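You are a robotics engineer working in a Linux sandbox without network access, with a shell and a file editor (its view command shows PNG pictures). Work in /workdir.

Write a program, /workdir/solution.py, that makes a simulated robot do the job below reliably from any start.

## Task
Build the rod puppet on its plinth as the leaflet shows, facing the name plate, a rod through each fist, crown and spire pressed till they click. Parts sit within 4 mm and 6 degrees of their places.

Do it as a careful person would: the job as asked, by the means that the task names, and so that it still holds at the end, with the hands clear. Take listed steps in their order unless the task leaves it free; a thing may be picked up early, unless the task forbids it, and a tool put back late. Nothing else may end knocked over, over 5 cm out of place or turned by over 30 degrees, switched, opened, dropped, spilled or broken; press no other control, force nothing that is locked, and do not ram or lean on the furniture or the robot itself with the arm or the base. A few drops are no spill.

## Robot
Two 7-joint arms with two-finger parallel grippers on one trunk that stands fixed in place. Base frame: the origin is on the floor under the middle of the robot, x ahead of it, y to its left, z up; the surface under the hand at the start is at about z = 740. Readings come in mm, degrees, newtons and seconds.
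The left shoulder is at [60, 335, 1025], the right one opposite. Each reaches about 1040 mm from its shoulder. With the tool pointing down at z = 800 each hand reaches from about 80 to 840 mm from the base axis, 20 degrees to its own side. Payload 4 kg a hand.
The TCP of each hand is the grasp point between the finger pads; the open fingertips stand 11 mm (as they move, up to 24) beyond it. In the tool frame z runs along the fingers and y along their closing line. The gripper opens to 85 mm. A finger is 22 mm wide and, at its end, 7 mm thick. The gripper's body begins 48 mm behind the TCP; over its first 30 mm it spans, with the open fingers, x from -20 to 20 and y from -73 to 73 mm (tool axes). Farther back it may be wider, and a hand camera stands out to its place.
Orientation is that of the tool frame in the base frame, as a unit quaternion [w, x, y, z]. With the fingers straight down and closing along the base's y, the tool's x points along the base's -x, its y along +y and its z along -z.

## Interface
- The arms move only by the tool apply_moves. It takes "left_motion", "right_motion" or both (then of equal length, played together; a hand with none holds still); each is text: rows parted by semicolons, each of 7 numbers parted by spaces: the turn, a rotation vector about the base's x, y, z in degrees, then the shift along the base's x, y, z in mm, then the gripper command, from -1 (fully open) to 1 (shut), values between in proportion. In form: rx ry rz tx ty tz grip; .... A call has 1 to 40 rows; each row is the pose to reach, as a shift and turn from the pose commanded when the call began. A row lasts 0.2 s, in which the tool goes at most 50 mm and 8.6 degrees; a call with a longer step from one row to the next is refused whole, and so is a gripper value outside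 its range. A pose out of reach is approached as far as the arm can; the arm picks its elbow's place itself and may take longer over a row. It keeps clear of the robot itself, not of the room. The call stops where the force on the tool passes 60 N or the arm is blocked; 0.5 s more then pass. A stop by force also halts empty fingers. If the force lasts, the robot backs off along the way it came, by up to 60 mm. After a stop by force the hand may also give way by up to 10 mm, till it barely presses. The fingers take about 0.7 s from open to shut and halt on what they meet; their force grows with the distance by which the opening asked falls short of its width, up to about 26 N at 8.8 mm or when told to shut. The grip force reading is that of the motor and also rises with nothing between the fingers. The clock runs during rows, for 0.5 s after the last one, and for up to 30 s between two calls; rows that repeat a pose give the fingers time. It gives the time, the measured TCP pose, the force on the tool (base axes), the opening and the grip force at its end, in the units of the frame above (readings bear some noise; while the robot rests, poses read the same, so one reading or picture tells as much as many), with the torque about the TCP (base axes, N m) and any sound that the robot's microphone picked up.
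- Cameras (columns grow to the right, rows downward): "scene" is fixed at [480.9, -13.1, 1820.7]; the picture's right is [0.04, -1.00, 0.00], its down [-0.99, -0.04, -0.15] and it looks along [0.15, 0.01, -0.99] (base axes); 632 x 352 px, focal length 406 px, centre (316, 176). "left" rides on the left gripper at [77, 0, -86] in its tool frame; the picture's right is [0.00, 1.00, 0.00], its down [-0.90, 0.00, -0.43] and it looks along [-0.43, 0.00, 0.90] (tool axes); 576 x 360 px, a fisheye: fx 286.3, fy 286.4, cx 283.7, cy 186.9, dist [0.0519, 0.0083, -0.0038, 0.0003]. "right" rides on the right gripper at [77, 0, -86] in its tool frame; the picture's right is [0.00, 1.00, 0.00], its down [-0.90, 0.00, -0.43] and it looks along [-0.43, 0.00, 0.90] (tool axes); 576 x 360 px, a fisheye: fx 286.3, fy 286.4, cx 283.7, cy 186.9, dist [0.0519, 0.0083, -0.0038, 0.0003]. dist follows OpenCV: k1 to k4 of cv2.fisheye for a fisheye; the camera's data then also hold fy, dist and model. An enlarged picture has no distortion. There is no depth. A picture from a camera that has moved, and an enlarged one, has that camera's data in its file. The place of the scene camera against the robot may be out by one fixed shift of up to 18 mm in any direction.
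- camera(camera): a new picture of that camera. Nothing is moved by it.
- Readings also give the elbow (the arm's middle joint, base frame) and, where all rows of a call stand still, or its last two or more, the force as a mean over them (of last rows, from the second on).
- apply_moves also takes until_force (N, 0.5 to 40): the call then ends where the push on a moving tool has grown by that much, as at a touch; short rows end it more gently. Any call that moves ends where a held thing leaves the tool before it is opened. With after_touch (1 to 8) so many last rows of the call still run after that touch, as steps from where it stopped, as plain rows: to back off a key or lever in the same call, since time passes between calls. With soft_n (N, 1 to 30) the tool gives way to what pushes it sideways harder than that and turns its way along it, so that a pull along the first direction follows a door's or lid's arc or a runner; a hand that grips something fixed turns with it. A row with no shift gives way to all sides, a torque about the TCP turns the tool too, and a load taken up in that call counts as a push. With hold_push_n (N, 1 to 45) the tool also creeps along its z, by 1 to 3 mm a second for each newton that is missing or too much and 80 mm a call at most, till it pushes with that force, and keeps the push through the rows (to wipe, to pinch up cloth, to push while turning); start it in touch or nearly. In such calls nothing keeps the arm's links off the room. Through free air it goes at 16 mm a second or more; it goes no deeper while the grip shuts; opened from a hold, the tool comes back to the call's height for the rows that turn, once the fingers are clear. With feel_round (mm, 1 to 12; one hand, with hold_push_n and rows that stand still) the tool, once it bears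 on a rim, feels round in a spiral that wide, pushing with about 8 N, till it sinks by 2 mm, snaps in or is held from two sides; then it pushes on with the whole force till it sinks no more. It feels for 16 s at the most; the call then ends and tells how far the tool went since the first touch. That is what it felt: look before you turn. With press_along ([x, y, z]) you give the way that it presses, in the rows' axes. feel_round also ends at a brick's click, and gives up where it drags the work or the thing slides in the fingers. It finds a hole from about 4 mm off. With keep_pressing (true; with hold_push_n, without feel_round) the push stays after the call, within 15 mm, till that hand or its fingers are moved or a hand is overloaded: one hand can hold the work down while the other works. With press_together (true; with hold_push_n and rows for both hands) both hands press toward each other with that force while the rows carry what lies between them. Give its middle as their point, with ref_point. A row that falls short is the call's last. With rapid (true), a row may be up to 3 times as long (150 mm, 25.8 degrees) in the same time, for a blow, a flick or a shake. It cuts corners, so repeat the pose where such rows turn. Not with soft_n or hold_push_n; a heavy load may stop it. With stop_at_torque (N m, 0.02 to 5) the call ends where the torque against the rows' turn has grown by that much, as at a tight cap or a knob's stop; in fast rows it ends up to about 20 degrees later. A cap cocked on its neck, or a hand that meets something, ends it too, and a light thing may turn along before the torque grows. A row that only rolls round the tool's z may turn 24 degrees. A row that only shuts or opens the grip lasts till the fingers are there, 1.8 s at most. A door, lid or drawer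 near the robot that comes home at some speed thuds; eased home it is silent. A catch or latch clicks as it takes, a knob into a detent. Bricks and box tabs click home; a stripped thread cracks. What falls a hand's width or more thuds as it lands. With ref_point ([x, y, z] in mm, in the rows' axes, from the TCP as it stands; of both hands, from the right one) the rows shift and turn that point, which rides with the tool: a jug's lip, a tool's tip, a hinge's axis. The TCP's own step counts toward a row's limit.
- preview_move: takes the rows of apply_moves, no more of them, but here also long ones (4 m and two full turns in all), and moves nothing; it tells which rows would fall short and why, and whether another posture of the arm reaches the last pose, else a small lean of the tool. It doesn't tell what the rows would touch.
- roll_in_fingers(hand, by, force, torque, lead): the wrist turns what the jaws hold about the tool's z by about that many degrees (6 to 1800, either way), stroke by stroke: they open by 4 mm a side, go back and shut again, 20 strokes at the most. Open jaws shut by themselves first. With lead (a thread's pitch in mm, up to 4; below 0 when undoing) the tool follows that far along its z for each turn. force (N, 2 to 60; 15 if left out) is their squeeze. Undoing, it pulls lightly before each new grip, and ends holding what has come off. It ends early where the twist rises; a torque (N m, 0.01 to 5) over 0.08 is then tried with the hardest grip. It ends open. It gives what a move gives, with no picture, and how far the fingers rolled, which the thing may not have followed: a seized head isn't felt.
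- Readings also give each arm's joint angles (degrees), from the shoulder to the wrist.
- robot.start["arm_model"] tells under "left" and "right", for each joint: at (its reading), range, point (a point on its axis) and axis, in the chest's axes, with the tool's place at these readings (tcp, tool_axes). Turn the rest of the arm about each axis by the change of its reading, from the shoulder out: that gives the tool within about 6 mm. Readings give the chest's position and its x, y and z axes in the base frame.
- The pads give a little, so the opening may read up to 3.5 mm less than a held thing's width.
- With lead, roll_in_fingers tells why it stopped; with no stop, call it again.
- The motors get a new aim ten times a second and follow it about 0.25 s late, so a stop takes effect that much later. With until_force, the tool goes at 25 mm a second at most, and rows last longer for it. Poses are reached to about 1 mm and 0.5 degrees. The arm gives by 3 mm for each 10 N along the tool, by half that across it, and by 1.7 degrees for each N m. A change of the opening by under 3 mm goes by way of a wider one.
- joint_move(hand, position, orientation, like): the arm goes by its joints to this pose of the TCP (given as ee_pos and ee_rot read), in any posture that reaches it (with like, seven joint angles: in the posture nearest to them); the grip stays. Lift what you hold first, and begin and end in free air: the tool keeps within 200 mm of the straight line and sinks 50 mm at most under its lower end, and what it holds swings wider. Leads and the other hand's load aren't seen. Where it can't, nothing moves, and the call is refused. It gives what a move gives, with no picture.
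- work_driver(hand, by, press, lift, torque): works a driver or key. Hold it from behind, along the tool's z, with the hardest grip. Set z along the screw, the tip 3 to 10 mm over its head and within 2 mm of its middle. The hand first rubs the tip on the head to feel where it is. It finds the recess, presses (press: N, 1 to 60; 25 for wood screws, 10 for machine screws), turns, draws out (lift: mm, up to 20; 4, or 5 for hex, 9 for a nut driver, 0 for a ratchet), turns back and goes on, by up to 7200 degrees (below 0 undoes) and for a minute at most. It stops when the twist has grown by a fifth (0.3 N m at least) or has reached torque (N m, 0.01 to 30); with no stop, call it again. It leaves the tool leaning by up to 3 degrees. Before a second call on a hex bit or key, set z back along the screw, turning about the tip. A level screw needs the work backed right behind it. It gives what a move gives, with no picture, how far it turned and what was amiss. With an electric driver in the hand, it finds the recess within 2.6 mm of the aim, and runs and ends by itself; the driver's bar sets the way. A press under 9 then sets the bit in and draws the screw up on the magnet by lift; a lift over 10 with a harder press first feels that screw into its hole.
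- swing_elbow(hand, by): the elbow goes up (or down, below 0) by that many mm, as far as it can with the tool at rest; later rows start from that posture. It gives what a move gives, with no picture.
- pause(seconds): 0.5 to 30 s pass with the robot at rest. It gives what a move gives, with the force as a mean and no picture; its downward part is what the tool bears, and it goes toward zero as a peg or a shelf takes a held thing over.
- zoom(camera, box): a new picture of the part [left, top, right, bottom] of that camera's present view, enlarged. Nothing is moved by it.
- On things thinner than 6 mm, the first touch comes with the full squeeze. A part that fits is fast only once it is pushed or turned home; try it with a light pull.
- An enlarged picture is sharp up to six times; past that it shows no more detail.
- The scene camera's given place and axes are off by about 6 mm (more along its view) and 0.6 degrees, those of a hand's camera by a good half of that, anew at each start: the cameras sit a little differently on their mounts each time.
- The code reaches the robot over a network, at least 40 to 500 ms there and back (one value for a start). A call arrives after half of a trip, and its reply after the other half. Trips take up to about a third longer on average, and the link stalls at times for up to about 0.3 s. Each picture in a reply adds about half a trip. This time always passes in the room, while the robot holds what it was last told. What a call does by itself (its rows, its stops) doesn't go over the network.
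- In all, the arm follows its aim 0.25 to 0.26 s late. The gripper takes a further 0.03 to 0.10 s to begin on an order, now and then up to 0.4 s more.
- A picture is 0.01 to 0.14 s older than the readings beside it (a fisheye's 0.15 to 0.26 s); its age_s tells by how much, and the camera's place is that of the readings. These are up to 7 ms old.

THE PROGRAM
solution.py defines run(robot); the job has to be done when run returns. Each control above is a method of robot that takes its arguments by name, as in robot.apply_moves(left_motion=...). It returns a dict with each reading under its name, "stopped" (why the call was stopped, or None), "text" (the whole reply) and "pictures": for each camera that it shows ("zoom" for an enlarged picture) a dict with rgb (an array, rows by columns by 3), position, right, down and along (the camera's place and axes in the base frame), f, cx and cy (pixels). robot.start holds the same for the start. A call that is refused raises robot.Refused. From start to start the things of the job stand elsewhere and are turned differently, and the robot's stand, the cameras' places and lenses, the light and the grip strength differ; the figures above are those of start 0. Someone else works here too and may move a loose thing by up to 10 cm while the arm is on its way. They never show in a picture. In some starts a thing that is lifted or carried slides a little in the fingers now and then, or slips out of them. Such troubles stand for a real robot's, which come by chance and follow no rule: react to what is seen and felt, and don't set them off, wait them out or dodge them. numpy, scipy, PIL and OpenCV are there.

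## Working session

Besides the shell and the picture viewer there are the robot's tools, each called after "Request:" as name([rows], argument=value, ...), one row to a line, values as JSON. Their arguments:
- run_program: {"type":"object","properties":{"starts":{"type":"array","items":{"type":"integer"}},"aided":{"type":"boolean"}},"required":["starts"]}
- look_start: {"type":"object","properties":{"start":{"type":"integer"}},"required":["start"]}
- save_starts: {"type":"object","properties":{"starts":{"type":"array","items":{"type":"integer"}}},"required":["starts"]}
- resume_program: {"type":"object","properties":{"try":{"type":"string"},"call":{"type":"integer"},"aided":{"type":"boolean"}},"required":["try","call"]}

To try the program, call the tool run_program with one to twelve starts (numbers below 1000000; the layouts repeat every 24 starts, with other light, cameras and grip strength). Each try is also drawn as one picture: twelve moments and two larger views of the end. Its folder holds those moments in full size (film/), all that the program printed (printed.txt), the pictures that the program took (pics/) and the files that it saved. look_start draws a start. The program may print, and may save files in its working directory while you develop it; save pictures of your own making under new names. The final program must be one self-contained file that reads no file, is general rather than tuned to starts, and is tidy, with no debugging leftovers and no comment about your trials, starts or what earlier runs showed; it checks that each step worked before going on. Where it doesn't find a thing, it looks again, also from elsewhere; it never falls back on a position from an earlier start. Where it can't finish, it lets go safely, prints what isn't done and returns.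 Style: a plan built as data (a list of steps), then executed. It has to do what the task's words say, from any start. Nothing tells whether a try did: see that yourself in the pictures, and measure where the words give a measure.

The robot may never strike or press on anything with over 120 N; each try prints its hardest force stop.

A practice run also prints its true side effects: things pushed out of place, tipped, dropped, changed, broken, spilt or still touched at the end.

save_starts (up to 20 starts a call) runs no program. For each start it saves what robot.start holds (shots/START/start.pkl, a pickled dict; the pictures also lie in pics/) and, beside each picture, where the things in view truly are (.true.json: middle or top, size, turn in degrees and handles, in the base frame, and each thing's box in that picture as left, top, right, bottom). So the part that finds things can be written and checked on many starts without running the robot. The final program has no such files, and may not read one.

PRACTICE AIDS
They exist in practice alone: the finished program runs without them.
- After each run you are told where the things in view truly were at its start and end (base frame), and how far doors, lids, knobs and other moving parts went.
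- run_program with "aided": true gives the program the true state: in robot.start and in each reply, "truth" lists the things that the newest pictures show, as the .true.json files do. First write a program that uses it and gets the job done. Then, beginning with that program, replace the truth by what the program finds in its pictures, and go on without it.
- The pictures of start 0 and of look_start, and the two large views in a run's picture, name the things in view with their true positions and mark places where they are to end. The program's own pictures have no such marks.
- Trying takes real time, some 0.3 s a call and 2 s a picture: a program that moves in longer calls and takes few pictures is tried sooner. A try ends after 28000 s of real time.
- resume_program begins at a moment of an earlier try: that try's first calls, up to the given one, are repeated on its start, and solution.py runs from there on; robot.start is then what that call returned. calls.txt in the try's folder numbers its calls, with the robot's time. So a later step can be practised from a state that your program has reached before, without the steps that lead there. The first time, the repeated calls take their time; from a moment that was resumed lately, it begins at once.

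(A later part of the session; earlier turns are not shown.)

```bash
cd /workdir; cat src/00_head.py src/90_plan.py; sed -n 1,380p src/95_work.py
```

```text
"""Builds the rod puppet on its plinth, in the order of the leaflet.

The job is the list PLAN at the end of this file.  Every step finds its part by fitting a model of
it to pictures of the hand cameras, plans a grasp that is clear and in reach at both ends, lines the
part up under the eyes of both hands, feels it home and checks in new pictures that it sits.

Lengths are in mm, angles in degrees, forces in N.  A pose is a 4 x 4 matrix.
"""
import contextlib
import itertools
import math
from collections import Counter
from dataclasses import dataclass, field
from functools import cached_property, lru_cache

import cv2
import numpy as np
from scipy import ndimage
from scipy.spatial import ConvexHull
from scipy.spatial.transform import Rotation


# -------------------------------------------------------------------------------------------- plan

@dataclass
class Step:
    """One part and its seat in the puppet's frame.  'through' names what it has to enter on its way
    down, each with the height above the seat at which they meet."""
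    name: str
    shape: Shape
    position: tuple
    through: dict
    yaw: float = 0.0
    tenon: bool = False
    clicks: bool = False

    @property
    def seat(self):
        return pose(self.position, rot(Z * self.yaw))

    @property
    def rise(self):
        return max(self.through.values())

    @property
    def mate(self):
        """The name of what the part rests in."""
        return list(self.through)[-1]

    @property
    def touch(self):
        """The force that counts as a touch on the way in."""
        return 2.5 if self.tenon else 4.0

    @property
    def tip(self):
        """The point of the part that goes in first."""
        return -Z * self.rise * self.tenon

    def hangs_on(self, name):
        """Whether this part turns along with the one so named."""
        return self.tenon and (self.mate == name or STEPS[self.mate].hangs_on(name))

    def covers(self, other):
        """Whether this part, once fitted, bars the other's way to its seat."""
        stacked = self.mate == other.mate == "centre rod" and self.position[2] > other.position[2]
        return stacked or other.name in self.through


PLAN = [
    Step("centre rod", CENTRE_ROD, (0, 0, -25), {"plinth": 25}),
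    Step("skirt", SKIRT, (0, 0, 0), {"centre rod": 199}),
    Step("belt", BELT, (0, 0, 95), {"centre rod": 104}),
    Step("torso", TORSO, (0, 0, 109), {"centre rod": 90}),
    Step("wing", WING, (0, 30, 148.8), {"torso": 14}, tenon=True),
    Step("collar", COLLAR, (0, 0, 169), {"centre rod": 30}),
    Step("left upper arm", UPPER_ARM, (28, 0, 162.2), {"torso": 14}, tenon=True),
    Step("right upper arm", UPPER_ARM, (-28, 0, 162.2), {"torso": 14}, yaw=180, tenon=True),
    Step("left forearm", FOREARM, (72, 0, 132.2), {"left upper arm": 14}, tenon=True),
    Step("right forearm", FOREARM, (-72, 0, 132.2), {"right upper arm": 14}, tenon=True),
    Step("left hand rod", HAND_ROD, (72, -50, -22), {"left forearm": 165.7, "plinth": 22}),
    Step("right hand rod", HAND_ROD, (-72, -50, -22), {"right forearm": 165.7, "plinth": 22}),
    Step("head", HEAD, (0, 0, 180), {"centre rod": 19}),
    Step("crown", CROWN, (0, 0, 236), {"head": 10}, clicks=True),
    Step("spire", SPIRE, (0, 0, 266), {"crown": 9}, clicks=True),
]
STEPS = {step.name: step for step in PLAN}
SEATS = {"plinth": np.eye(4), **{step.name: step.seat for step in PLAN}}

# -------------------------------------------------------------------------------------------- work

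HOVER, CLOSE, NEAR, ENTRY = 38.0, 12.0, 5.0, 6.0
MOST_HANDOVERS, ATTEMPTS = 3, 9
TOUCH, CLICK_FORCES = 4.0, (12, 20, 30)
WELL, HOPELESS = (2.2, 3.5), 30
SIGHTLINES = heading(np.arange(-120, 121, 20)[:, None], [-15, -30, -45, -60]).reshape(-1, 3)
GLANCES = (0, -27, 27)
MEETING_SPOTS = [(540, 0, 1060), (520, 110, 1000), (520, -110, 1000), (560, 0, 1150)]
TRAY_MOVES = np.array(list(itertools.product((0, -25, -50, -75, -100, -125, 25), (0, -30, 30, -60, 60), (0, -14, 14, -28, 28))))
RIDERS = {CENTRE_ROD: (TORSO, COLLAR), TORSO: (WING,)}
TAPS = [(0, 0, 0), (0, 0, 0), (1.4, 0, 0), (-1.4, 0, 0), (0, 1.4, 0), (0, -1.4, 0)]


def in_hand(hand, scale=1.0):
    """How far a load may sit otherwise in the fingers than it is thought to."""
    arm = hand.load.centre - hand.tool[:3, 3]
    return scale * spread([2.5, 1.2, 2.5], np.array([4, 5, 4]) * min(1, 60 / (norm(arm) + 1)), hand.tool[:3, :3], arm)


def leverage(tools):
    """What it costs that these grasps lie off a tenon's axis, where a push on it tilts it."""
    return norm(place(tools, 14 * Z)[:, :2], axis=-1) / 10


def likeness(a, b):
    """How nearly two lines of sight agree, in space or as seen from above."""
    return max(abs(unit(a) @ unit(b)), abs(unit(a[:2]) @ unit(b[:2])))


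def offset(shape, T, seat):
    """How far a part at this pose is from a seat, in mm and degrees."""
    turn = angle(T[:3, 2], seat[:3, 2]) if shape.round else gap(T, seat)[1]
    return norm(place(T, shape.centre) - place(seat, shape.centre)), turn


@dataclass
class Offer:
    """The grasps by which a hand can take a part; for each its ways there, their costs and the cost of going on."""
    hand: Hand
    part: Body
    tools: np.ndarray
    widths: np.ndarray
    ways: np.ndarray
    costs: np.ndarray
    onward: np.ndarray

    @property
    def totals(self):
        return self.costs + self.onward[:, None]


class Builder:
    """Carries out the steps of the plan."""

    def __init__(self, robot):
        self.setbacks = Trouble, robot.Refused, ValueError
        self.scene = Scene(robot, [Body(step.name, step.shape) for step in PLAN])
        self.hands, self.plinth = self.scene.hands, self.scene.plinth
        self.bodies = {body.name: body for body in self.scene.things}
        self.rng = np.random.default_rng(0)
        self.troubles, self.doubts, self.tray_homes, self.clicked = {Lost}, 0, {}, set()

    def seat(self, step):
        return self.plinth.pose @ step.seat

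    def others(self, *bodies):
        return [b for b in self.scene.known if b not in bodies]

    @property
    def seen_well(self):
        """The match that will do: the less the oftener the present step has gone wrong."""
        return max(SEEN_WELL - 0.05 * self.doubts, FOUND)

    def varied(self, costs):
        """The costs, shaken the more the oftener the present step has gone wrong."""
        return costs + min(self.doubts, 3) * self.rng.random(np.shape(costs))

    # Choosing hands and grasps

    def placings(self, step, hand, tools, widths):
        """The ways to fit a part by these grasps, and their costs."""
        ways, costs = place_ways(hand, step.shape, self.seat(step), step.rise + HOVER, tools, widths,
                                 self.others(self.bodies[step.name]))
        return ways, costs + step.tenon * leverage(tools)[:, None]

    def placings_as_held(self, step, hand):
        return [v[0] for v in self.placings(step, hand, inv(hand.hold)[None], [hand.width])]

    def takings(self, step, hand, handovers):
        """The best grasps by which a hand could fit a part, or pass it on for so many more handovers:
        tool poses, openings and costs."""
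        tools, widths, costs = grasps(step.shape)
        if not handovers:
            costs = costs + self.placings(step, hand, tools, widths)[1].min(1)
        turns = spins(step.shape)[::3]
        rows = shortlist(tools, costs, 60 // min(len(turns), 4), 2.2 if handovers else 1)
        tools, widths, costs = tools[rows], widths[rows], costs[rows]
        if handovers:
            costs = costs + passing_costs(tools, widths, *self.takings(step, hand.other, handovers - 1))
        rows = np.repeat(np.flatnonzero(np.isfinite(costs)), len(turns))
        return np.tile(turns, (len(rows) // len(turns), 1, 1)) @ tools[rows], widths[rows], costs[rows]

    def lift(self, step, part):
        """How far a part has to be raised to come free."""
        return max(LIFT, step.rise + HOVER) if norm((part.pose - self.seat(step))[:2, 3]) < 10 else LIFT

    def pickings(self, step, parts=None):
        """The offer of a hand and one of the parts with which a step goes best."""
        parts, offers = parts or [p for p in self.scene.loose if p.shape is step.shape], []
        if not parts:
            raise Lost(f"the {step.name} wasn't found")
        for part, hand in itertools.product(parts, self.hands):
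            tools, widths, own = grasps_for(part)
            ways, costs = pick_ways(hand, part, self.lift(step, part), tools, widths, self.scene.known)
            costs += self.varied(own)[:, None]
            if len(rows := shortlist(tools, costs.min(1), 500, 0.4)):
                onward = self.placings(step, hand, tools[rows], widths[rows])[1].min(1)
                offers.append(Offer(hand, part, tools[rows], widths[rows], ways[rows], costs[rows], onward))
        for handovers, hand in itertools.product(range(MOST_HANDOVERS), self.hands):
            best = min([offer.totals.min() for offer in offers], default=0)
            least = (handovers + 1) * (HANDOVER_COST + 3) + 4 * handovers
            hopeful = [offer for offer in offers if offer.hand is hand and offer.costs.min() + least < best]
            takings = hopeful and self.takings(step, hand.other, handovers)
            for offer in hopeful:
                rows = shortlist(offer.tools, offer.costs.min(1), 30)
                passing = passing_costs(offer.tools[rows], offer.widths[rows], *takings)
                offer.onward[rows] = np.minimum(offer.onward[rows], passing)
        if not any(np.isfinite(offer.totals).any() for offer in offers):
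            raise NoWay(f"no hand can pick up the {step.name}")
        return min(offers, key=lambda offer: offer.totals.min())

    # The second hand as an eye

    @staticmethod
    def best_way(hand, ways, costs):
        """The number of the way that a hand would take, and its spheres along it."""
        for best, _, spheres in hand.choices(ways, costs, MARGIN):
            return best, spheres
        raise NoWay(f"the {hand.side} hand finds no clear way")

    def watch(self, hand, sights, spheres, rival=None):
        """Puts a hand clear of the other's spheres along its way, where its camera has a good view of
        some bodies, each given with a point that matters.  It looks across the view of a rival eye,
        or else across its own present one."""
        focus = np.mean([point for _, point in sights], 0)
        busy = swept(spheres, 45)
        solids = self.others(hand.other.load, *(body for body, _ in sights))
        now, patches = hand.camera.pose, []
        for body, point in sights:
            points, normals = place(body.pose, body.shape.surface[0][:1500]), body.shape.surface[1][:1500]
            near = np.argsort(norm(points - point, axis=1))[:300:5]
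            patches.append((points[near], normals[near] @ body.pose[:3, :3].T))

        def blindness(eye):
            if rival is None and angle(focus - eye, focus - now[:3, 3]) < 32:
                return np.inf
            cost = 7 * likeness(focus - eye, focus - now[:3, 3]) if rival is None else 3.5 * likeness(focus - eye, focus - rival)
            for points, normals in patches:
                facing = np.sum(normals * unit(eye - points), 1) > 0.2
                cost += 6 * np.mean(np.r_[hidden((points + 3 * normals)[facing], eye, solids, spheres[0]), 1])
            crossing = max((focus - eye)[1] * hand.chain.outward, 0)
            return cost + abs(angle(eye - focus, Z) - 60) / 25 + max(norm(focus - eye), 300) / 250 + crossing / 150

        poses = hand.viewpoints(focus, SIGHTLINES, [250, 330, 430], GLANCES).reshape(-1, 12 * len(GLANCES), 4, 4)
        poses = poses[hand.reaches(poses.reshape(-1, 1, 4, 4)).reshape(len(poses), -1).any(1)]
        costs = self.varied([blindness(eye) for eye in (poses[:, 0] @ hand.camera.mount)[:, :3, 3]])
        poses, costs = poses.reshape(-1, 4, 4), np.add.outer(costs, np.tile(np.abs(GLANCES) / 50, 12)).ravel()
        if (angle(focus - now[:3, 3], now[:3, :3] @ rot(X * 14) @ Z) < 25 and apart(hand.spheres(), busy) > 0
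                and not self.doubts):
            poses, costs = np.concatenate([poses, hand.tool[None]]), np.r_[costs, blindness(now[:3, 3]) - 1.5]
        hand.open()
        try:
            self.scene.go(hand, poses[:, None], costs, 15, busy)
        except NoWay:
            hand.park(busy)

    # Taking hold

    def grip(self, hand, part, grasp, width):
        """From a little way back, closes the fingers on a part."""
        way, missed = backed(part.pose @ grasp, [40, 20, 8, 0]), Trouble if part is hand.other.load else Lost
        if finger_room(way[None], width + FINGER_PLAY, self.others(part))[0] < -1:
            raise Trouble(f"the fingers have no room at the {part.name}")
        hand.slide(way[0], width + FINGER_PLAY, step=12, settle=3)
        hand.slide(way[2], step=4, settle=0, until_force=5)
        for _ in range(4):
            if hand.slide(shifted(way[3], -hand.lag), step=2, until_force=5)["stopped"] or gap(hand.tool, way[3])[0] < 1.2:
                break
        if gap(hand.tool, way[3])[0] > 3:
            hand.slide(way[0], step=8)
            raise missed(f"the fingers met something on their way to the {part.name}")
        hand.slide(opening=0)
        if not max(width - 5, EMPTY) < hand.width < width + 1.6:
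            hand.slide(opening=max(width, hand.width) + FINGER_PLAY, settle=3)
            hand.slide(way[0], step=8)
            raise missed(f"the fingers didn't close on the {part.name}")
        hand.load, hand.hold, hand.clicked = part, inv(hand.tool) @ part.pose, False

    def approach(self, hand, thing, ways, widths, costs):
        """Goes the cheapest of the ways to a thing and looks at it from close by.  Gives the grasp and its width."""
        ways, widths, costs = ways.reshape(-1, 3, 4, 4), np.repeat(widths, costs.size // len(widths)), costs.ravel()
        hand.open()
        best, spheres = self.best_way(hand, ways, costs)
        site = ways[best, 1, :3, 3]
        self.watch(hand.other, [(thing, site)], spheres, (ways[best, 0] @ hand.camera.mount)[:3, 3])
        near = [b for b in self.scene.loose if norm((b.centre - site)[:2]) < 230]
        if near and not self.doubts:
            for body in self.scene.missed(self.scene.pictures(extent(*near)), near):
                raise Lost(f"the {body.name} isn't where it was")
        best = self.scene.go(hand, ways, costs)
        grasp, views = inv(thing.pose) @ ways[best, 1], self.scene.pictures(extent(thing, margin=12))
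        if (self.scene.locate({thing: spread([2.5, 2.5, 1.5], [2, 2, 3])}, views)[thing].match < self.seen_well
                or self.scene.missed(views, [thing])):
            raise Lost(f"the {thing.name} isn't where it was")
        if thing in self.scene.loose:
            ground(thing)
        return grasp, widths[best]

    def pick(self, step, parts=None):
        """Picks up a part for the step, and tells which hand has it."""
        try:
            offer = self.pickings(step, parts)
        except NoWay:
            self.make_room(step)
            offer = self.pickings(step, parts)
        hand, part = offer.hand, self.bodies[step.name]
        part.pose, offer.part.pose = offer.part.pose, part.pose
        lift = self.lift(step, part)
        self.grip(hand, part, *self.approach(hand, part, offer.ways, offer.widths, offer.totals))
        hand.slide(shifted(hand.aim, lift * Z), step=6)
        return hand

    # Sliding a tray

    def make_room(self, step):
        """Slides a tray as little as will let a hand get at a part that stands on it or lies by it."""
        offers = []
        for part, tray in itertools.product(self.scene.loose, self.scene.trays):
            if part.shape is not step.shape or tray.pose is None or tray.distance(part.centre) > 70:
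                continue
            tools, widths, own = grasps_for(part)
            room = finger_room(backed(part.pose @ tools, [0]), widths, [])
            rows = shortlist(tools, np.where((room > 1) | step.shape.round, own, np.inf), 90)
            tools, widths = tools[rows], widths[rows]
            onward = {hand: own[rows] + np.minimum(self.placings(step, hand, tools, widths)[1].min(1), 2 * HANDOVER_COST)
                      for hand in self.hands}
            cargo = [tray, *self.scene.riders(tray)]
            for x, y, turn in TRAY_MOVES[1:]:
                move, cost = shifted(turned(np.eye(4), Z * turn, tray.centre), [x, y, 0]), math.hypot(x, y) / 25 + abs(turn) / 14
                if cost + 4 < min((offer[0] for offer in offers), default=np.inf) and self.slides_freely(cargo, move):
                    after = {b: Body(b.name, b.shape, move @ b.pose) if b in cargo else b for b in self.scene.known}
                    cost += self.varied(min(np.min(pick_ways(hand, after[part], LIFT, tools, widths, list(after.values()))[1]
                                                   .min(1) + onward[hand]) for hand in self.hands))
                    offers += [(cost, tray, move @ tray.pose)] * bool(np.isfinite(cost))
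        for _, tray, target in sorted(offers, key=lambda offer: offer[0])[:6]:
            with contextlib.suppress(NoWay):
                self.tray_homes.setdefault(tray, tray.pose)
                return self.slide_tray(tray, target)
        raise Lost(f"no hand can get at the {step.name}")

    def slides_freely(self, cargo, move):
        """Whether a tray and what it carries stay on the table and come no nearer than 8 mm to anything."""
        points, tray = np.vstack([place(body.pose, body.shape.cloud) for body in cargo]), cargo[0].pose
        way = place(between(tray, move @ tray, [0, 0.25, 0.5, 0.75, 1]) @ inv(tray), points)
        rooms = (clearance(way, [body], 8.0, False) for body in self.others(*cargo))
        return (Evidence([], [], self.scene.table).overhang(way[-1]).max() < 0
                and all(room[1:].min() >= room[0] for room in rooms))

    def slide_tray(self, tray, target):
        """Slides a tray by one of its posts to this pose."""
        cargo, (tools, widths, own) = [tray, *self.scene.riders(tray)], grasps(tray.shape)
        there, back = (np.stack([backed(T, [BACK_OFF])[:, 0], T, U], 1) for T, U in itertools.permutations([tray.pose @ tools, target @ tools]))
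        costs = {hand: self.varied(own) + way_costs(hand, there, [0], [0, 8, 20, 40, BACK_OFF], widths, self.others(tray))
                 + way_costs(hand, back, [0], [0, 8, 20, 40, BACK_OFF], widths, self.others(*cargo)) for hand in self.hands}
        hand = min(costs, key=lambda h: costs[h].min())
        seats = {body: inv(tray.pose) @ body.pose for body in cargo[1:]}
        self.grip(hand, tray, *self.approach(hand, tray, there, widths, costs[hand]))
        hand.carry(shifted(target, Z * (tray.pose[2, 3] - target[2, 3] + 0.5)), step=3, until_force=15)
        hand.let_go()
        for body, seat in seats.items():
            body.pose = tray.pose @ seat
        evidence = Evidence(self.scene.pictures(extent(*cargo, margin=25)), self.others(*cargo), self.scene.table)
        found = evidence.polish(tray, evidence.weigh(tray, [tray.pose], standing(tray.shape)), standing(tray.shape))
        if found.quality < FOUND:
            raise Lost(f"the {tray.name} can't be made out")
        for body, seat in {**seats, tray: np.eye(4)}.items():
            body.pose = on_table(found.pose) @ seat

    def put_trays_back(self):
        for tray, home in self.tray_homes.items():
            if tray.pose is not None and np.any(np.greater(gap(tray.pose, home), (28, 16))):
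                if self.slides_freely([tray, *self.scene.riders(tray)], home @ inv(tray.pose)):
                    self.slide_tray(tray, home)

    # Changing grasps

    def relay(self, step, hand):
        """Passes the load from hand to hand till it is held in a grasp that serves; tells which hand has it."""
        for passes in range(MOST_HANDOVERS + 1):
            ways, costs = self.placings_as_held(step, hand)
            direct = next((costs[best] for best, _, _ in hand.choices(ways, costs, MARGIN)), np.inf)
            direct += HOPELESS * (self.doubts == 4 and not passes)
            if direct < 16 + 3 * self.doubts:
                break
            for handovers in range(MOST_HANDOVERS):
                tools, widths, costs = self.takings(step, hand.other, handovers)
                costs = self.varied(costs + sharing_costs(inv(hand.hold), hand.width, tools, widths, 3))
                rows = np.argsort(costs)[:min(10, np.sum(costs + HANDOVER_COST < direct))]
                if len(rows) or direct < HOPELESS:
                    break
            if not len(rows):
                if np.isinf(direct):
                    raise Stuck(f"neither hand can fit the {step.name} as it is held")
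                break
            hand = self.hand_over(hand, tools[rows], widths[rows], costs[rows])
        return hand

    def make_out(self, hand, earlier=()):
        """Measures how the load sits in the fingers.  Gives the views and the match."""
        views = [*earlier, *self.scene.pictures(extent(hand.load, margin=22))]
        self.scene.seek_load(hand, views)
        return views, self.scene.locate({hand.load: in_hand(hand)}, views)[hand.load].match

    def hand_over(self, giver, tools, widths, costs):
        """Passes the load to the other hand, which takes it by one of these grasps."""
        taker, part = giver.other, giver.load
        pointings = heading(-giver.chain.outward * np.array([[20], [45], [70], [95]]), [10, -15, -40, -65]).reshape(-1, 1, 3)
        turns = axes_from(pointings, np.cross(pointings, Z)) @ rot(Z * np.arange(0, 360, 30.0)[:, None])
        gives = backed(pose(np.reshape(MEETING_SPOTS, (-1, 1, 3)), turns.reshape(-1, 3, 3)).reshape(-1, 4, 4), [0, BACK_OFF])
        effort = giver.efforts(gives)[0].min(1)
        gives = gives[np.argsort(effort)[:300]]
        takes = backed(gives[:, :1] @ giver.hold @ tools, [BACK_OFF, 0])
        totals = np.array([taker.efforts(ways)[0].min(1) for ways in takes]) + costs + self.varied(np.zeros((len(takes), 1)))
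        totals[clearance(moved(takes[:, :, 0], gripper(85)), self.others(part)) < 15] = np.inf
        busy = swept(self.best_way(giver, gives, totals.min(1))[1], 35)
        taker.open()
        taker.park(busy)
        meeting = giver.go(gives, totals.min(1), 25)
        best = taker.go(takes[meeting, :, :1], totals[meeting], 3)
        views, match = self.make_out(giver)
        if match < SEEN_WELL:
            self.watch(taker, [(part, part.centre)], giver.spheres(loaded=False)[None])
            if self.make_out(giver, views)[1] < FOUND:
                raise Trouble(f"the {part.name} can't be made out in the fingers")
            best = taker.go(backed(part.pose @ tools, [BACK_OFF]), totals[meeting], 3)
        if np.isinf(sharing_costs(inv(giver.hold), giver.width, tools[[best]], widths[[best]], 1)[0]):
            raise Trouble(f"the {part.name} has slid in the fingers")
        self.grip(taker, part, tools[best], widths[best])
        giver.let_go()
        return taker

    def set_down(self, hand):
        """Lays the load on a free spot of the table."""
        part, shape = hand.load, hand.load.shape
        overhang = Evidence([], [], self.scene.table).overhang
        turns = rot(Z * self.rng.uniform(0, 360, (9000, 1))) @ np.tile(rests(shape), (30, 1, 1))
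        places = self.rng.choice(SPOTS[overhang(SPOTS) < -40], len(turns)) - turns @ shape.centre
        drops = self.rng.choice([0, 0, 10, 25], len(turns))
        places[:, 2] = TABLE_Z + drops - (turns[:, 2] @ shape.cloud.T).min(1)
        points = place(pose(places, turns), shape.surface[0][:40])
        free = (overhang(points).max(1) < -40) & (clearance(points, self.others(part), 35.0, False) > 30)
        if not free.any():
            raise NoWay(f"there is no room to lay the {part.name} down")
        places, turns, drops = (v[free][:2500] for v in (places, turns, drops))
        at = pose(places, turns) @ inv(hand.hold)
        ways = np.stack([shifted(at, 45 * Z), at, backed(at, [BACK_OFF])[:, 0]], 1)
        costs = way_costs(hand, ways, [0, 20], [0, 20, BACK_OFF], np.full(len(ways), hand.width), self.others(part))
        hand.other.park(hand.spheres())
        best = hand.go(ways, costs + drops / 2 + norm(places - WORK_AREA, axis=1) / 60)
        hand.slide(shifted(ways[best, 1], 12 * Z), step=4, until_force=TOUCH)
        hand.slide(shifted(hand.aim, -20 * Z), step=1, until_force=TOUCH)
        hand.let_go()

    # Fitting a part

    def rest(self, step):
        """The step's seat on what carries it, as that stands now."""
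        carrier = self.bodies[step.mate] if step.tenon else self.plinth
```

```bash
cd /workdir; sed -n 380,720p src/95_work.py
```

```text
        carrier = self.bodies[step.mate] if step.tenon else self.plinth
        return carrier.pose @ inv(SEATS[carrier.name]) @ step.seat

    def anchor(self, body, scale=1.0):
        """Takes a built part to rest on its seat, and tells how far its play may have taken it from there."""
        if body is self.plinth:
            return spread([1.5, 1.5, 0.5], [0.1, 0.1, 0.5]) * scale
        step = STEPS[body.name]
        aside, above = norm(step.position[:2]), step.position[2]
        upright = body.shape in (TORSO, HEAD, CROWN)
        body.pose = pose(self.rest(step)[:3, 3], rot(swing(body.pose[:3, 2], Z) * upright) @ body.pose[:3, :3])
        body.riders = [b for b in self.scene.built if b.shape in RIDERS.get(body.shape, ()) and b.pose is not None]
        for rider in body.riders:
            T = body.pose @ inv(step.seat) @ SEATS[rider.name]
            spun = pose(T[:3, 3], rot(swing(rider.pose[:3, 2], T[:3, 2])) @ rider.pose[:3, :3])
            rider.pose = T if STEPS[rider.name].tenon else spun
        tilt = 0.6 if upright else 1.5 * scale
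        return spread([0.6 + above / 150 + aside / 60] * 2 + [0.5 + aside / 80], [tilt, tilt, 4 * scale],
                      arm=body.centre - body.pose[:3, 3])

    def anchors(self, mate, scale=1.0):
        """The spreads of a mate, of the plinth and of what is plugged into the mate and shows its turn."""
        spreads = {body: self.anchor(body, scale) for body in (mate, self.plinth)}
        return spreads | {b: spread(0.5, 1, arm=b.centre - b.pose[:3, 3]) for b in mate.riders if STEPS[b.name].tenon}

    def entry(self, step, mate):
        """The pose at which the part's tip just meets its mate as that stands now."""
        met = mate.pose @ inv(SEATS[mate.name]) @ shifted(step.seat, step.through[mate.name] * Z)
        spun = self.bodies[step.name].pose if step.shape.round else self.seat(step)
        return met if step.tenon else pose(met[:3, 3], rot(swing(spun[:3, 2], Z)) @ spun[:3, :3])

    def goal(self, step, mate):
        """The pose at which the part sits in its mate, with the mate drawn straight as far as it is loose."""
        T, seat = self.entry(step, mate) @ pose(-step.through[mate.name] * Z), self.seat(step)
        if step.tenon:
            return turned(T, Z * rotvec(seat[:3, :3] @ T[:3, :3].T)[2], mate.pose[:3, 3])
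        return T if step.clicks else shifted(T, (seat - T)[:3, 3] * [1, 1, 0])

    def sight(self, step, hand, mate, scale, earlier=()):
        """Measures the load against its mate.  Gives the views and the doubt that is left, in mm."""
        part, gate, anchors = hand.load, place(self.entry(step, mate), step.tip), self.anchors(mate, scale)
        views = [*earlier, *self.scene.pictures(extent(part, *mate.group, self.plinth),
                                                np.vstack([box_round(p, 32, 70) for p in (gate, place(part.pose, step.tip))]))]
        if scale >= 1:
            self.scene.seek_load(hand, views)
        fits = self.scene.locate({part: in_hand(hand, scale), **anchors}, views)
        for body in (part, mate):
            if fits[body].match < self.seen_well and fits[body].length > 150:
                raise (Trouble if body is part else Lost)(f"the {body.name} can't be made out")
        errors = fits[part].errors_at(place(part.pose, step.tip)) - fits[mate].errors_at(gate)
        return views, norm(errors[:2], 2)

    def way_on(self, step, hand):
        """The hand's spheres as they are now, with its load seated, and drawn back from there."""
        down = Z * (self.seat(step) - hand.load.pose)[2, 3]
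        return moved(pose([0 * Z, down, down - BACK_OFF * hand.tool[:3, 2]]), hand.spheres(loaded=False))

    def line_up(self, step, hand, mate, twice):
        """Brings the load's tip close over the place where it enters the mate."""
        for scale, height in ((1, CLOSE), (0.6, NEAR), (0.4, NEAR), (0.4, NEAR)):
            views, doubt = self.sight(step, hand, mate, scale)
            wanted = self.entry(step, mate) @ pose(height * Z)
            miss, turn = place(wanted, step.tip) - place(hand.load.pose, step.tip), gap(wanted, hand.load.pose)[1]
            if norm(miss[:2]) < 2 + doubt and abs(miss[2]) < 15 and turn < 2.5:
                break
            if turn > 6 and np.isinf(self.placings_as_held(step, hand)[1].min()):
                raise Trouble(f"the {step.name} has turned in the fingers")
            hand.carry(wanted, step=3, until_force=step.touch)
            views = ()
        gate = place(self.entry(step, mate), step.tip)
        one_sided = mate.shape is FOREARM and likeness(*(gate - h.camera.pose[:3, 3] for h in self.hands)) > 0.7
        for again in (twice or one_sided, False):
            if again or doubt > (0.27 if step.tenon else 0.45):
                with contextlib.suppress(NoWay):
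                    self.watch(hand.other, [(hand.load, gate), (mate, gate)], self.way_on(step, hand))
                views, doubt = self.sight(step, hand, mate, 0.7, views)
                doubt *= 0.7
        hand.carry(self.entry(step, mate) @ pose(NEAR * Z), step=2, until_force=step.touch)

    def lower(self, hand, target, step, idle, slack, force):
        """Lowers the load to a pose, giving way to what pushes it aside.  Tells whether it came within
        the slack of it, and by how much it gave way."""
        give = np.zeros(3)
        for _ in range(6):
            stopped = hand.carry(shifted(target, give), step=step, until_force=force)["stopped"]
            if not stopped or hand.load.pose[2, 3] - target[2, 3] < slack:
                return True, give
            hand.rest()
            side = (hand.force - idle) * [1, 1, 0]
            if norm(side) < 2.2 or norm(give) > 4:
                break
            give = give + unit(side) * np.clip(0.2 * norm(side), 0.6, 1.5)
            hand.slide(shifted(hand.aim, 0.5 * Z + unit(side) * 0.6), step=1)
            step = min(step, 2)
        return False, give

    def enter(self, step, hand, mate):
        """Gets the load's tip into the mate; gives the force on the free hand and how far it was led aside."""
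        for attempt, tap in enumerate(np.array(TAPS)):
            self.line_up(step, hand, mate, attempt == 1)
            entry = shifted(self.entry(step, mate), tap)
            hand.carry(entry @ pose(2 * Z), step=1, until_force=step.touch)
            hand.rest()
            idle, depth = hand.force, 4 if step.clicks else ENTRY
            done, give = self.lower(hand, entry @ pose(-depth * Z), 0.55, idle, 1.3, step.touch)
            if done and (step.tenon or mate.shape is FOREARM):
                self.sight(step, hand, mate, 1)
                entry = self.entry(step, mate)
                sunk = place(hand.load.pose, step.tip) - place(entry, step.tip)
                done, give = sunk[2] < -3 and norm(sunk[:2]) < 3.5, sunk * [1, 1, 0] - tap
            if done:
                return idle, tap + give
            hand.carry(entry @ pose(NEAR * Z), step=2)
        raise Trouble(f"the {step.name} doesn't go into the {mate.name}")

    def press(self, step, hand, goal):
        """Presses the load home till it clicks."""
        for force in CLICK_FORCES:
            if not hand.clicked:
                hand.carry(shifted(goal, -(3 + 0.8 * force) * Z), step=0.9, until_force=force)
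                hand.slide(pose(hand.tool[:3, 3] + 2 * Z, hand.aim[:3, :3]), step=2)
        if hand.clicked:
            self.clicked.add(step.name)

    def settle(self, step, hand, goal, idle):
        """Takes the load the last of its way; where it sticks, looks, sets it straight and pushes harder."""
        if step.clicks:
            return self.press(step, hand, goal)
        for force in (step.touch, 5, 8):
            beyond = 2 if step.tenon else 4
            self.lower(hand, shifted(goal, -beyond * Z), 0.7, idle, beyond + 1.5, force)
            if (hand.load.pose - goal)[2, 3] > 1.5:
                self.sight(step, hand, self.bodies[step.mate], 1)
                goal = self.goal(step, self.bodies[step.mate])
            if (rise := (hand.load.pose - goal)[2, 3]) <= 1.5:
                return
            hand.carry(shifted(goal, rise * Z), step=1, until_force=force)
        if rise > 12:
            raise Trouble(f"the {step.name} sticks above its seat")

    def insert(self, step, hand):
        """Lowers the load from over its seat, through all its mates, until it rests."""
        heights = [rise + CLOSE for rise in step.through.values()][1:] + [0]
        for name, height in zip(step.through, heights):
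            mate = self.bodies[name]
            idle, give = self.enter(step, hand, mate)
            goal = shifted(self.goal(step, mate), give * (name == "plinth" or step.tenon or step.clicks))
            if (hand.load.pose - goal)[2, 3] > height + 12:
                through, give = self.lower(hand, shifted(goal, (height or 7) * Z), 4, idle, 5, step.touch)
                if height and not through:
                    raise Trouble(f"the {step.name} sticks in the {name}")
                goal = shifted(goal, give)
        self.settle(step, hand, goal, idle)

    def fit_part(self, step, hand):
        """Carries the load to the puppet, fits it and lets go."""
        part = hand.load
        ways, costs = self.placings_as_held(step, hand)
        best, spheres = self.best_way(hand, ways, costs := self.varied(costs))
        there = Body(part.name, part.shape, ways[best, 0] @ hand.hold)
        sights = [(there, place(there.pose, step.tip))]
        sights += [(self.bodies[name], place(self.seat(step), step.tip + rise * Z)) for name, rise in step.through.items()]
        self.watch(hand.other, sights, spheres[:, :len(hand.spheres(loaded=False))], (ways[best, 0] @ hand.camera.mount)[:3, 3])
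        top = ways[self.scene.go(hand, ways, costs), 0, 2, 3]
        try:
            self.insert(step, hand)
        except Trouble:
            up = shifted(hand.aim, Z * max(top - hand.aim[2, 3], 0))
            if not hand.load or hand.slide(up, step=5, until_force=10)["stopped"]:
                hand.let_go(20)
            raise
        hand.let_go()

    # Checking

    def near_seat(self, step, part):
        return np.all(np.less(offset(step.shape, part.pose, self.seat(step)), (12, 25)))

    def placed(self, step):
        """Whether a part for the step stands in its mate; if so, it becomes the step's part."""
        part = self.bodies[step.name]
        for found in self.scene.loose:
            if found.shape is step.shape and self.near_seat(step, found):
                part.pose, found.pose = found.pose, part.pose
                return True
        return False

    def sits(self, step, height=4.0, turn=6.0):
        """Whether a part that stands in its mate is far enough down and turned rightly."""
        T = self.bodies[step.name].pose
        return (T is not None and self.bodies[step.mate].pose is not None and (T - self.rest(step))[2, 3] < height
                and (step.shape.round or abs(rotvec(T[:3, :3] @ self.seat(step)[:3, :3].T)[2]) < turn))

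    def home(self, step, *limits):
        return self.sits(step, *limits) and (step.name in self.clicked or not step.clicks)

    def check(self, step):
        """Looks whether the part that was let go stands in its mate."""
        part, mate = self.bodies[step.name], self.bodies[next(iter(step.through))]
        views = self.scene.pictures(extent(part, mate, self.plinth), extent(part, margin=20))
        fits = self.scene.locate({part: spread([1.5, 1.5, 2], 2.5), **self.anchors(mate)}, views)
        if fits[mate].match < FOUND and fits[mate].length > 150:
            raise Lost(f"the {mate.name} doesn't stand in its place")
        if fits[part].match < self.seen_well or not self.near_seat(step, part):
            raise Lost(f"the {step.name} doesn't stand in its place")

    def adjust(self, step):
        """Takes hold of a part where it stands, turns it straight and pushes it home."""
        part, (tools, widths, own) = self.bodies[step.name], grasps(step.shape)
        offers = {hand: pick_ways(hand, part, 0, tools, widths, self.scene.known) for hand in self.hands}
        own = self.varied(own + step.tenon * leverage(tools))[:, None]
        hand = min(offers, key=lambda h: np.min(offers[h][1] + own))
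        ways, costs = offers[hand]
        grasp, width = self.approach(hand, part, ways, widths, costs + own)
        if self.home(step, *WELL):
            return
        self.grip(hand, part, grasp, width)
        try:
            hand.rest()
            idle, T = hand.force, part.pose
            turn = 0 if step.shape.round else rotvec(self.seat(step)[:3, :3] @ T[:3, :3].T)[2]
            hand.carry(T := turned(T, Z * turn, T[:3, 3]), step=1, until_force=6)
            self.settle(step, hand, shifted(T, Z * min((self.rest(step) - T)[2, 3], 0)), idle)
        finally:
            hand.let_go()
        self.check(step)

    def inspect(self):
        """Measures the whole puppet from all the sides that the hands can get to, and forgets the
        parts that aren't there.  The centre rod is hidden by then."""
        views, built = [], self.scene.built
        for azimuth, elevation in ((-55, -25), (-5, -35)):
            for hand in self.hands:
                views += self.scene.visit(hand, place(self.plinth.pose, 150 * Z), azimuth, elevation, extent(*built),
                                          extent(self.plinth, *built), distance=330)
        spreads = {body: spread([1.5, 1.5, 0.7], [1.5, 1.5, 3]) for body in built if body.shape is not CENTRE_ROD}
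        fits = self.scene.locate({self.plinth: self.anchor(self.plinth), **spreads}, views)
        for body in self.scene.unless_bearing([b for b in spreads if fits[b].match < FOUND and fits[b].length > 300]):
            body.pose = None

    # Going through the plan

    def free_seat(self, step):
        """Sees to it that the step's mates are there, and draws out a hand rod that would be in its way."""
        if not set(step.through) <= {body.name for body in (self.plinth, *self.scene.built) if body.pose is not None}:
            raise Lost(f"the {step.mate} isn't ready for the {step.name}")
        for later in PLAN:
            part = self.bodies[later.name]
            if later.covers(step) and (part in self.scene.built or self.placed(later)):
                if later.shape is not HAND_ROD:
                    raise NoWay(f"the {later.name} covers the seat of the {step.name}")
                self.scene.built = [body for body in self.scene.built if body is not part]
                self.set_down(self.pick(later, [part]))
                raise Lost(f"the {later.name} had to come out again")

    def attempt(self, step):
        if not self.placed(step) or self.doubts == 3 and not self.sits(step):
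            holder = next((hand for hand in self.hands if hand.load), None)
            if holder and holder.load.name != step.name:
                raise Stuck(f"the {holder.load.name} has to wait")
            self.free_seat(step)
            self.fit_part(step, self.relay(step, holder or self.pick(step)))
            self.check(step)
        for _ in range(2):
            if not self.home(step, *WELL):
                with contextlib.suppress(NoWay):
                    self.adjust(step)
        if not self.sits(step) or not self.home(step) and self.doubts < 2:
            raise Trouble(f"the {step.name} isn't home")

    def recover(self, due):
        """Gets ready for a new attempt after the troubles that there have been."""
        if NoWay in self.troubles:
            self.scene.park_both()
        for hand in self.hands:
            if hand.load and (Stuck in self.troubles or self.doubts == 6):
                self.set_down(hand)
                self.troubles.add(Lost)
            hand.open()
        if Lost in self.troubles:
            self.scene.survey([(step.shape, step.seat) for step in due])
        self.troubles.clear()

    def carry_out(self, goal):
        """Does a step, and again any earlier one whose part comes off meanwhile.  After a trouble it
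        looks again and tries another way."""
        steps, failures = PLAN[:PLAN.index(goal) + 1], Counter()
        while due := [step for step in steps if self.bodies[step.name] not in self.scene.built]:
            step, self.doubts = due[0], failures[due[0].name]
            if self.doubts == ATTEMPTS:
                raise Trouble(f"the {step.name} couldn't be fitted")
            try:
                if self.troubles:
                    self.recover(due)
                else:
                    self.attempt(step)
                    self.scene.built.append(self.bodies[step.name])
            except self.setbacks as trouble:
                print(f"{step.name}: {trouble}")
                self.troubles.add(type(trouble))
                failures[step.name] += 1
        self.doubts = 0
        try:
            self.put_trays_back()
        except self.setbacks as trouble:
            self.troubles.add(type(trouble))

    def finish(self):
        """Looks the puppet over, and does those steps again whose parts have moved since."""
        self.inspect()
        self.scene.built = [body for body in self.scene.built if self.sits(STEPS[body.name], 3, 4.5)]
        self.carry_out(PLAN[-1])

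    def undone(self):
        return [step.name for step in PLAN if self.bodies[step.name] not in self.scene.built or not self.home(step)]

    def stand_clear(self):
        """Lays down what is still held, puts the trays back and takes both hands away."""
        for hand in self.hands * 3:
            with contextlib.suppress(*self.setbacks):
                if hand.load:
                    self.set_down(hand)
        with contextlib.suppress(*self.setbacks):
            self.put_trays_back()
        for hand in self.hands * 2:
            with contextlib.suppress(*self.setbacks):
                hand.park()


def run(robot):
    builder = Builder(robot)
    try:
        for step in PLAN:
            builder.carry_out(step)
        builder.finish()
    except builder.setbacks as trouble:
        print(f"Stopped, as {trouble}.")
    finally:
        builder.stand_clear()
    undone = builder.undone()
    print("Not done: " + ", ".join(undone) if undone else "The puppet is built.")
```

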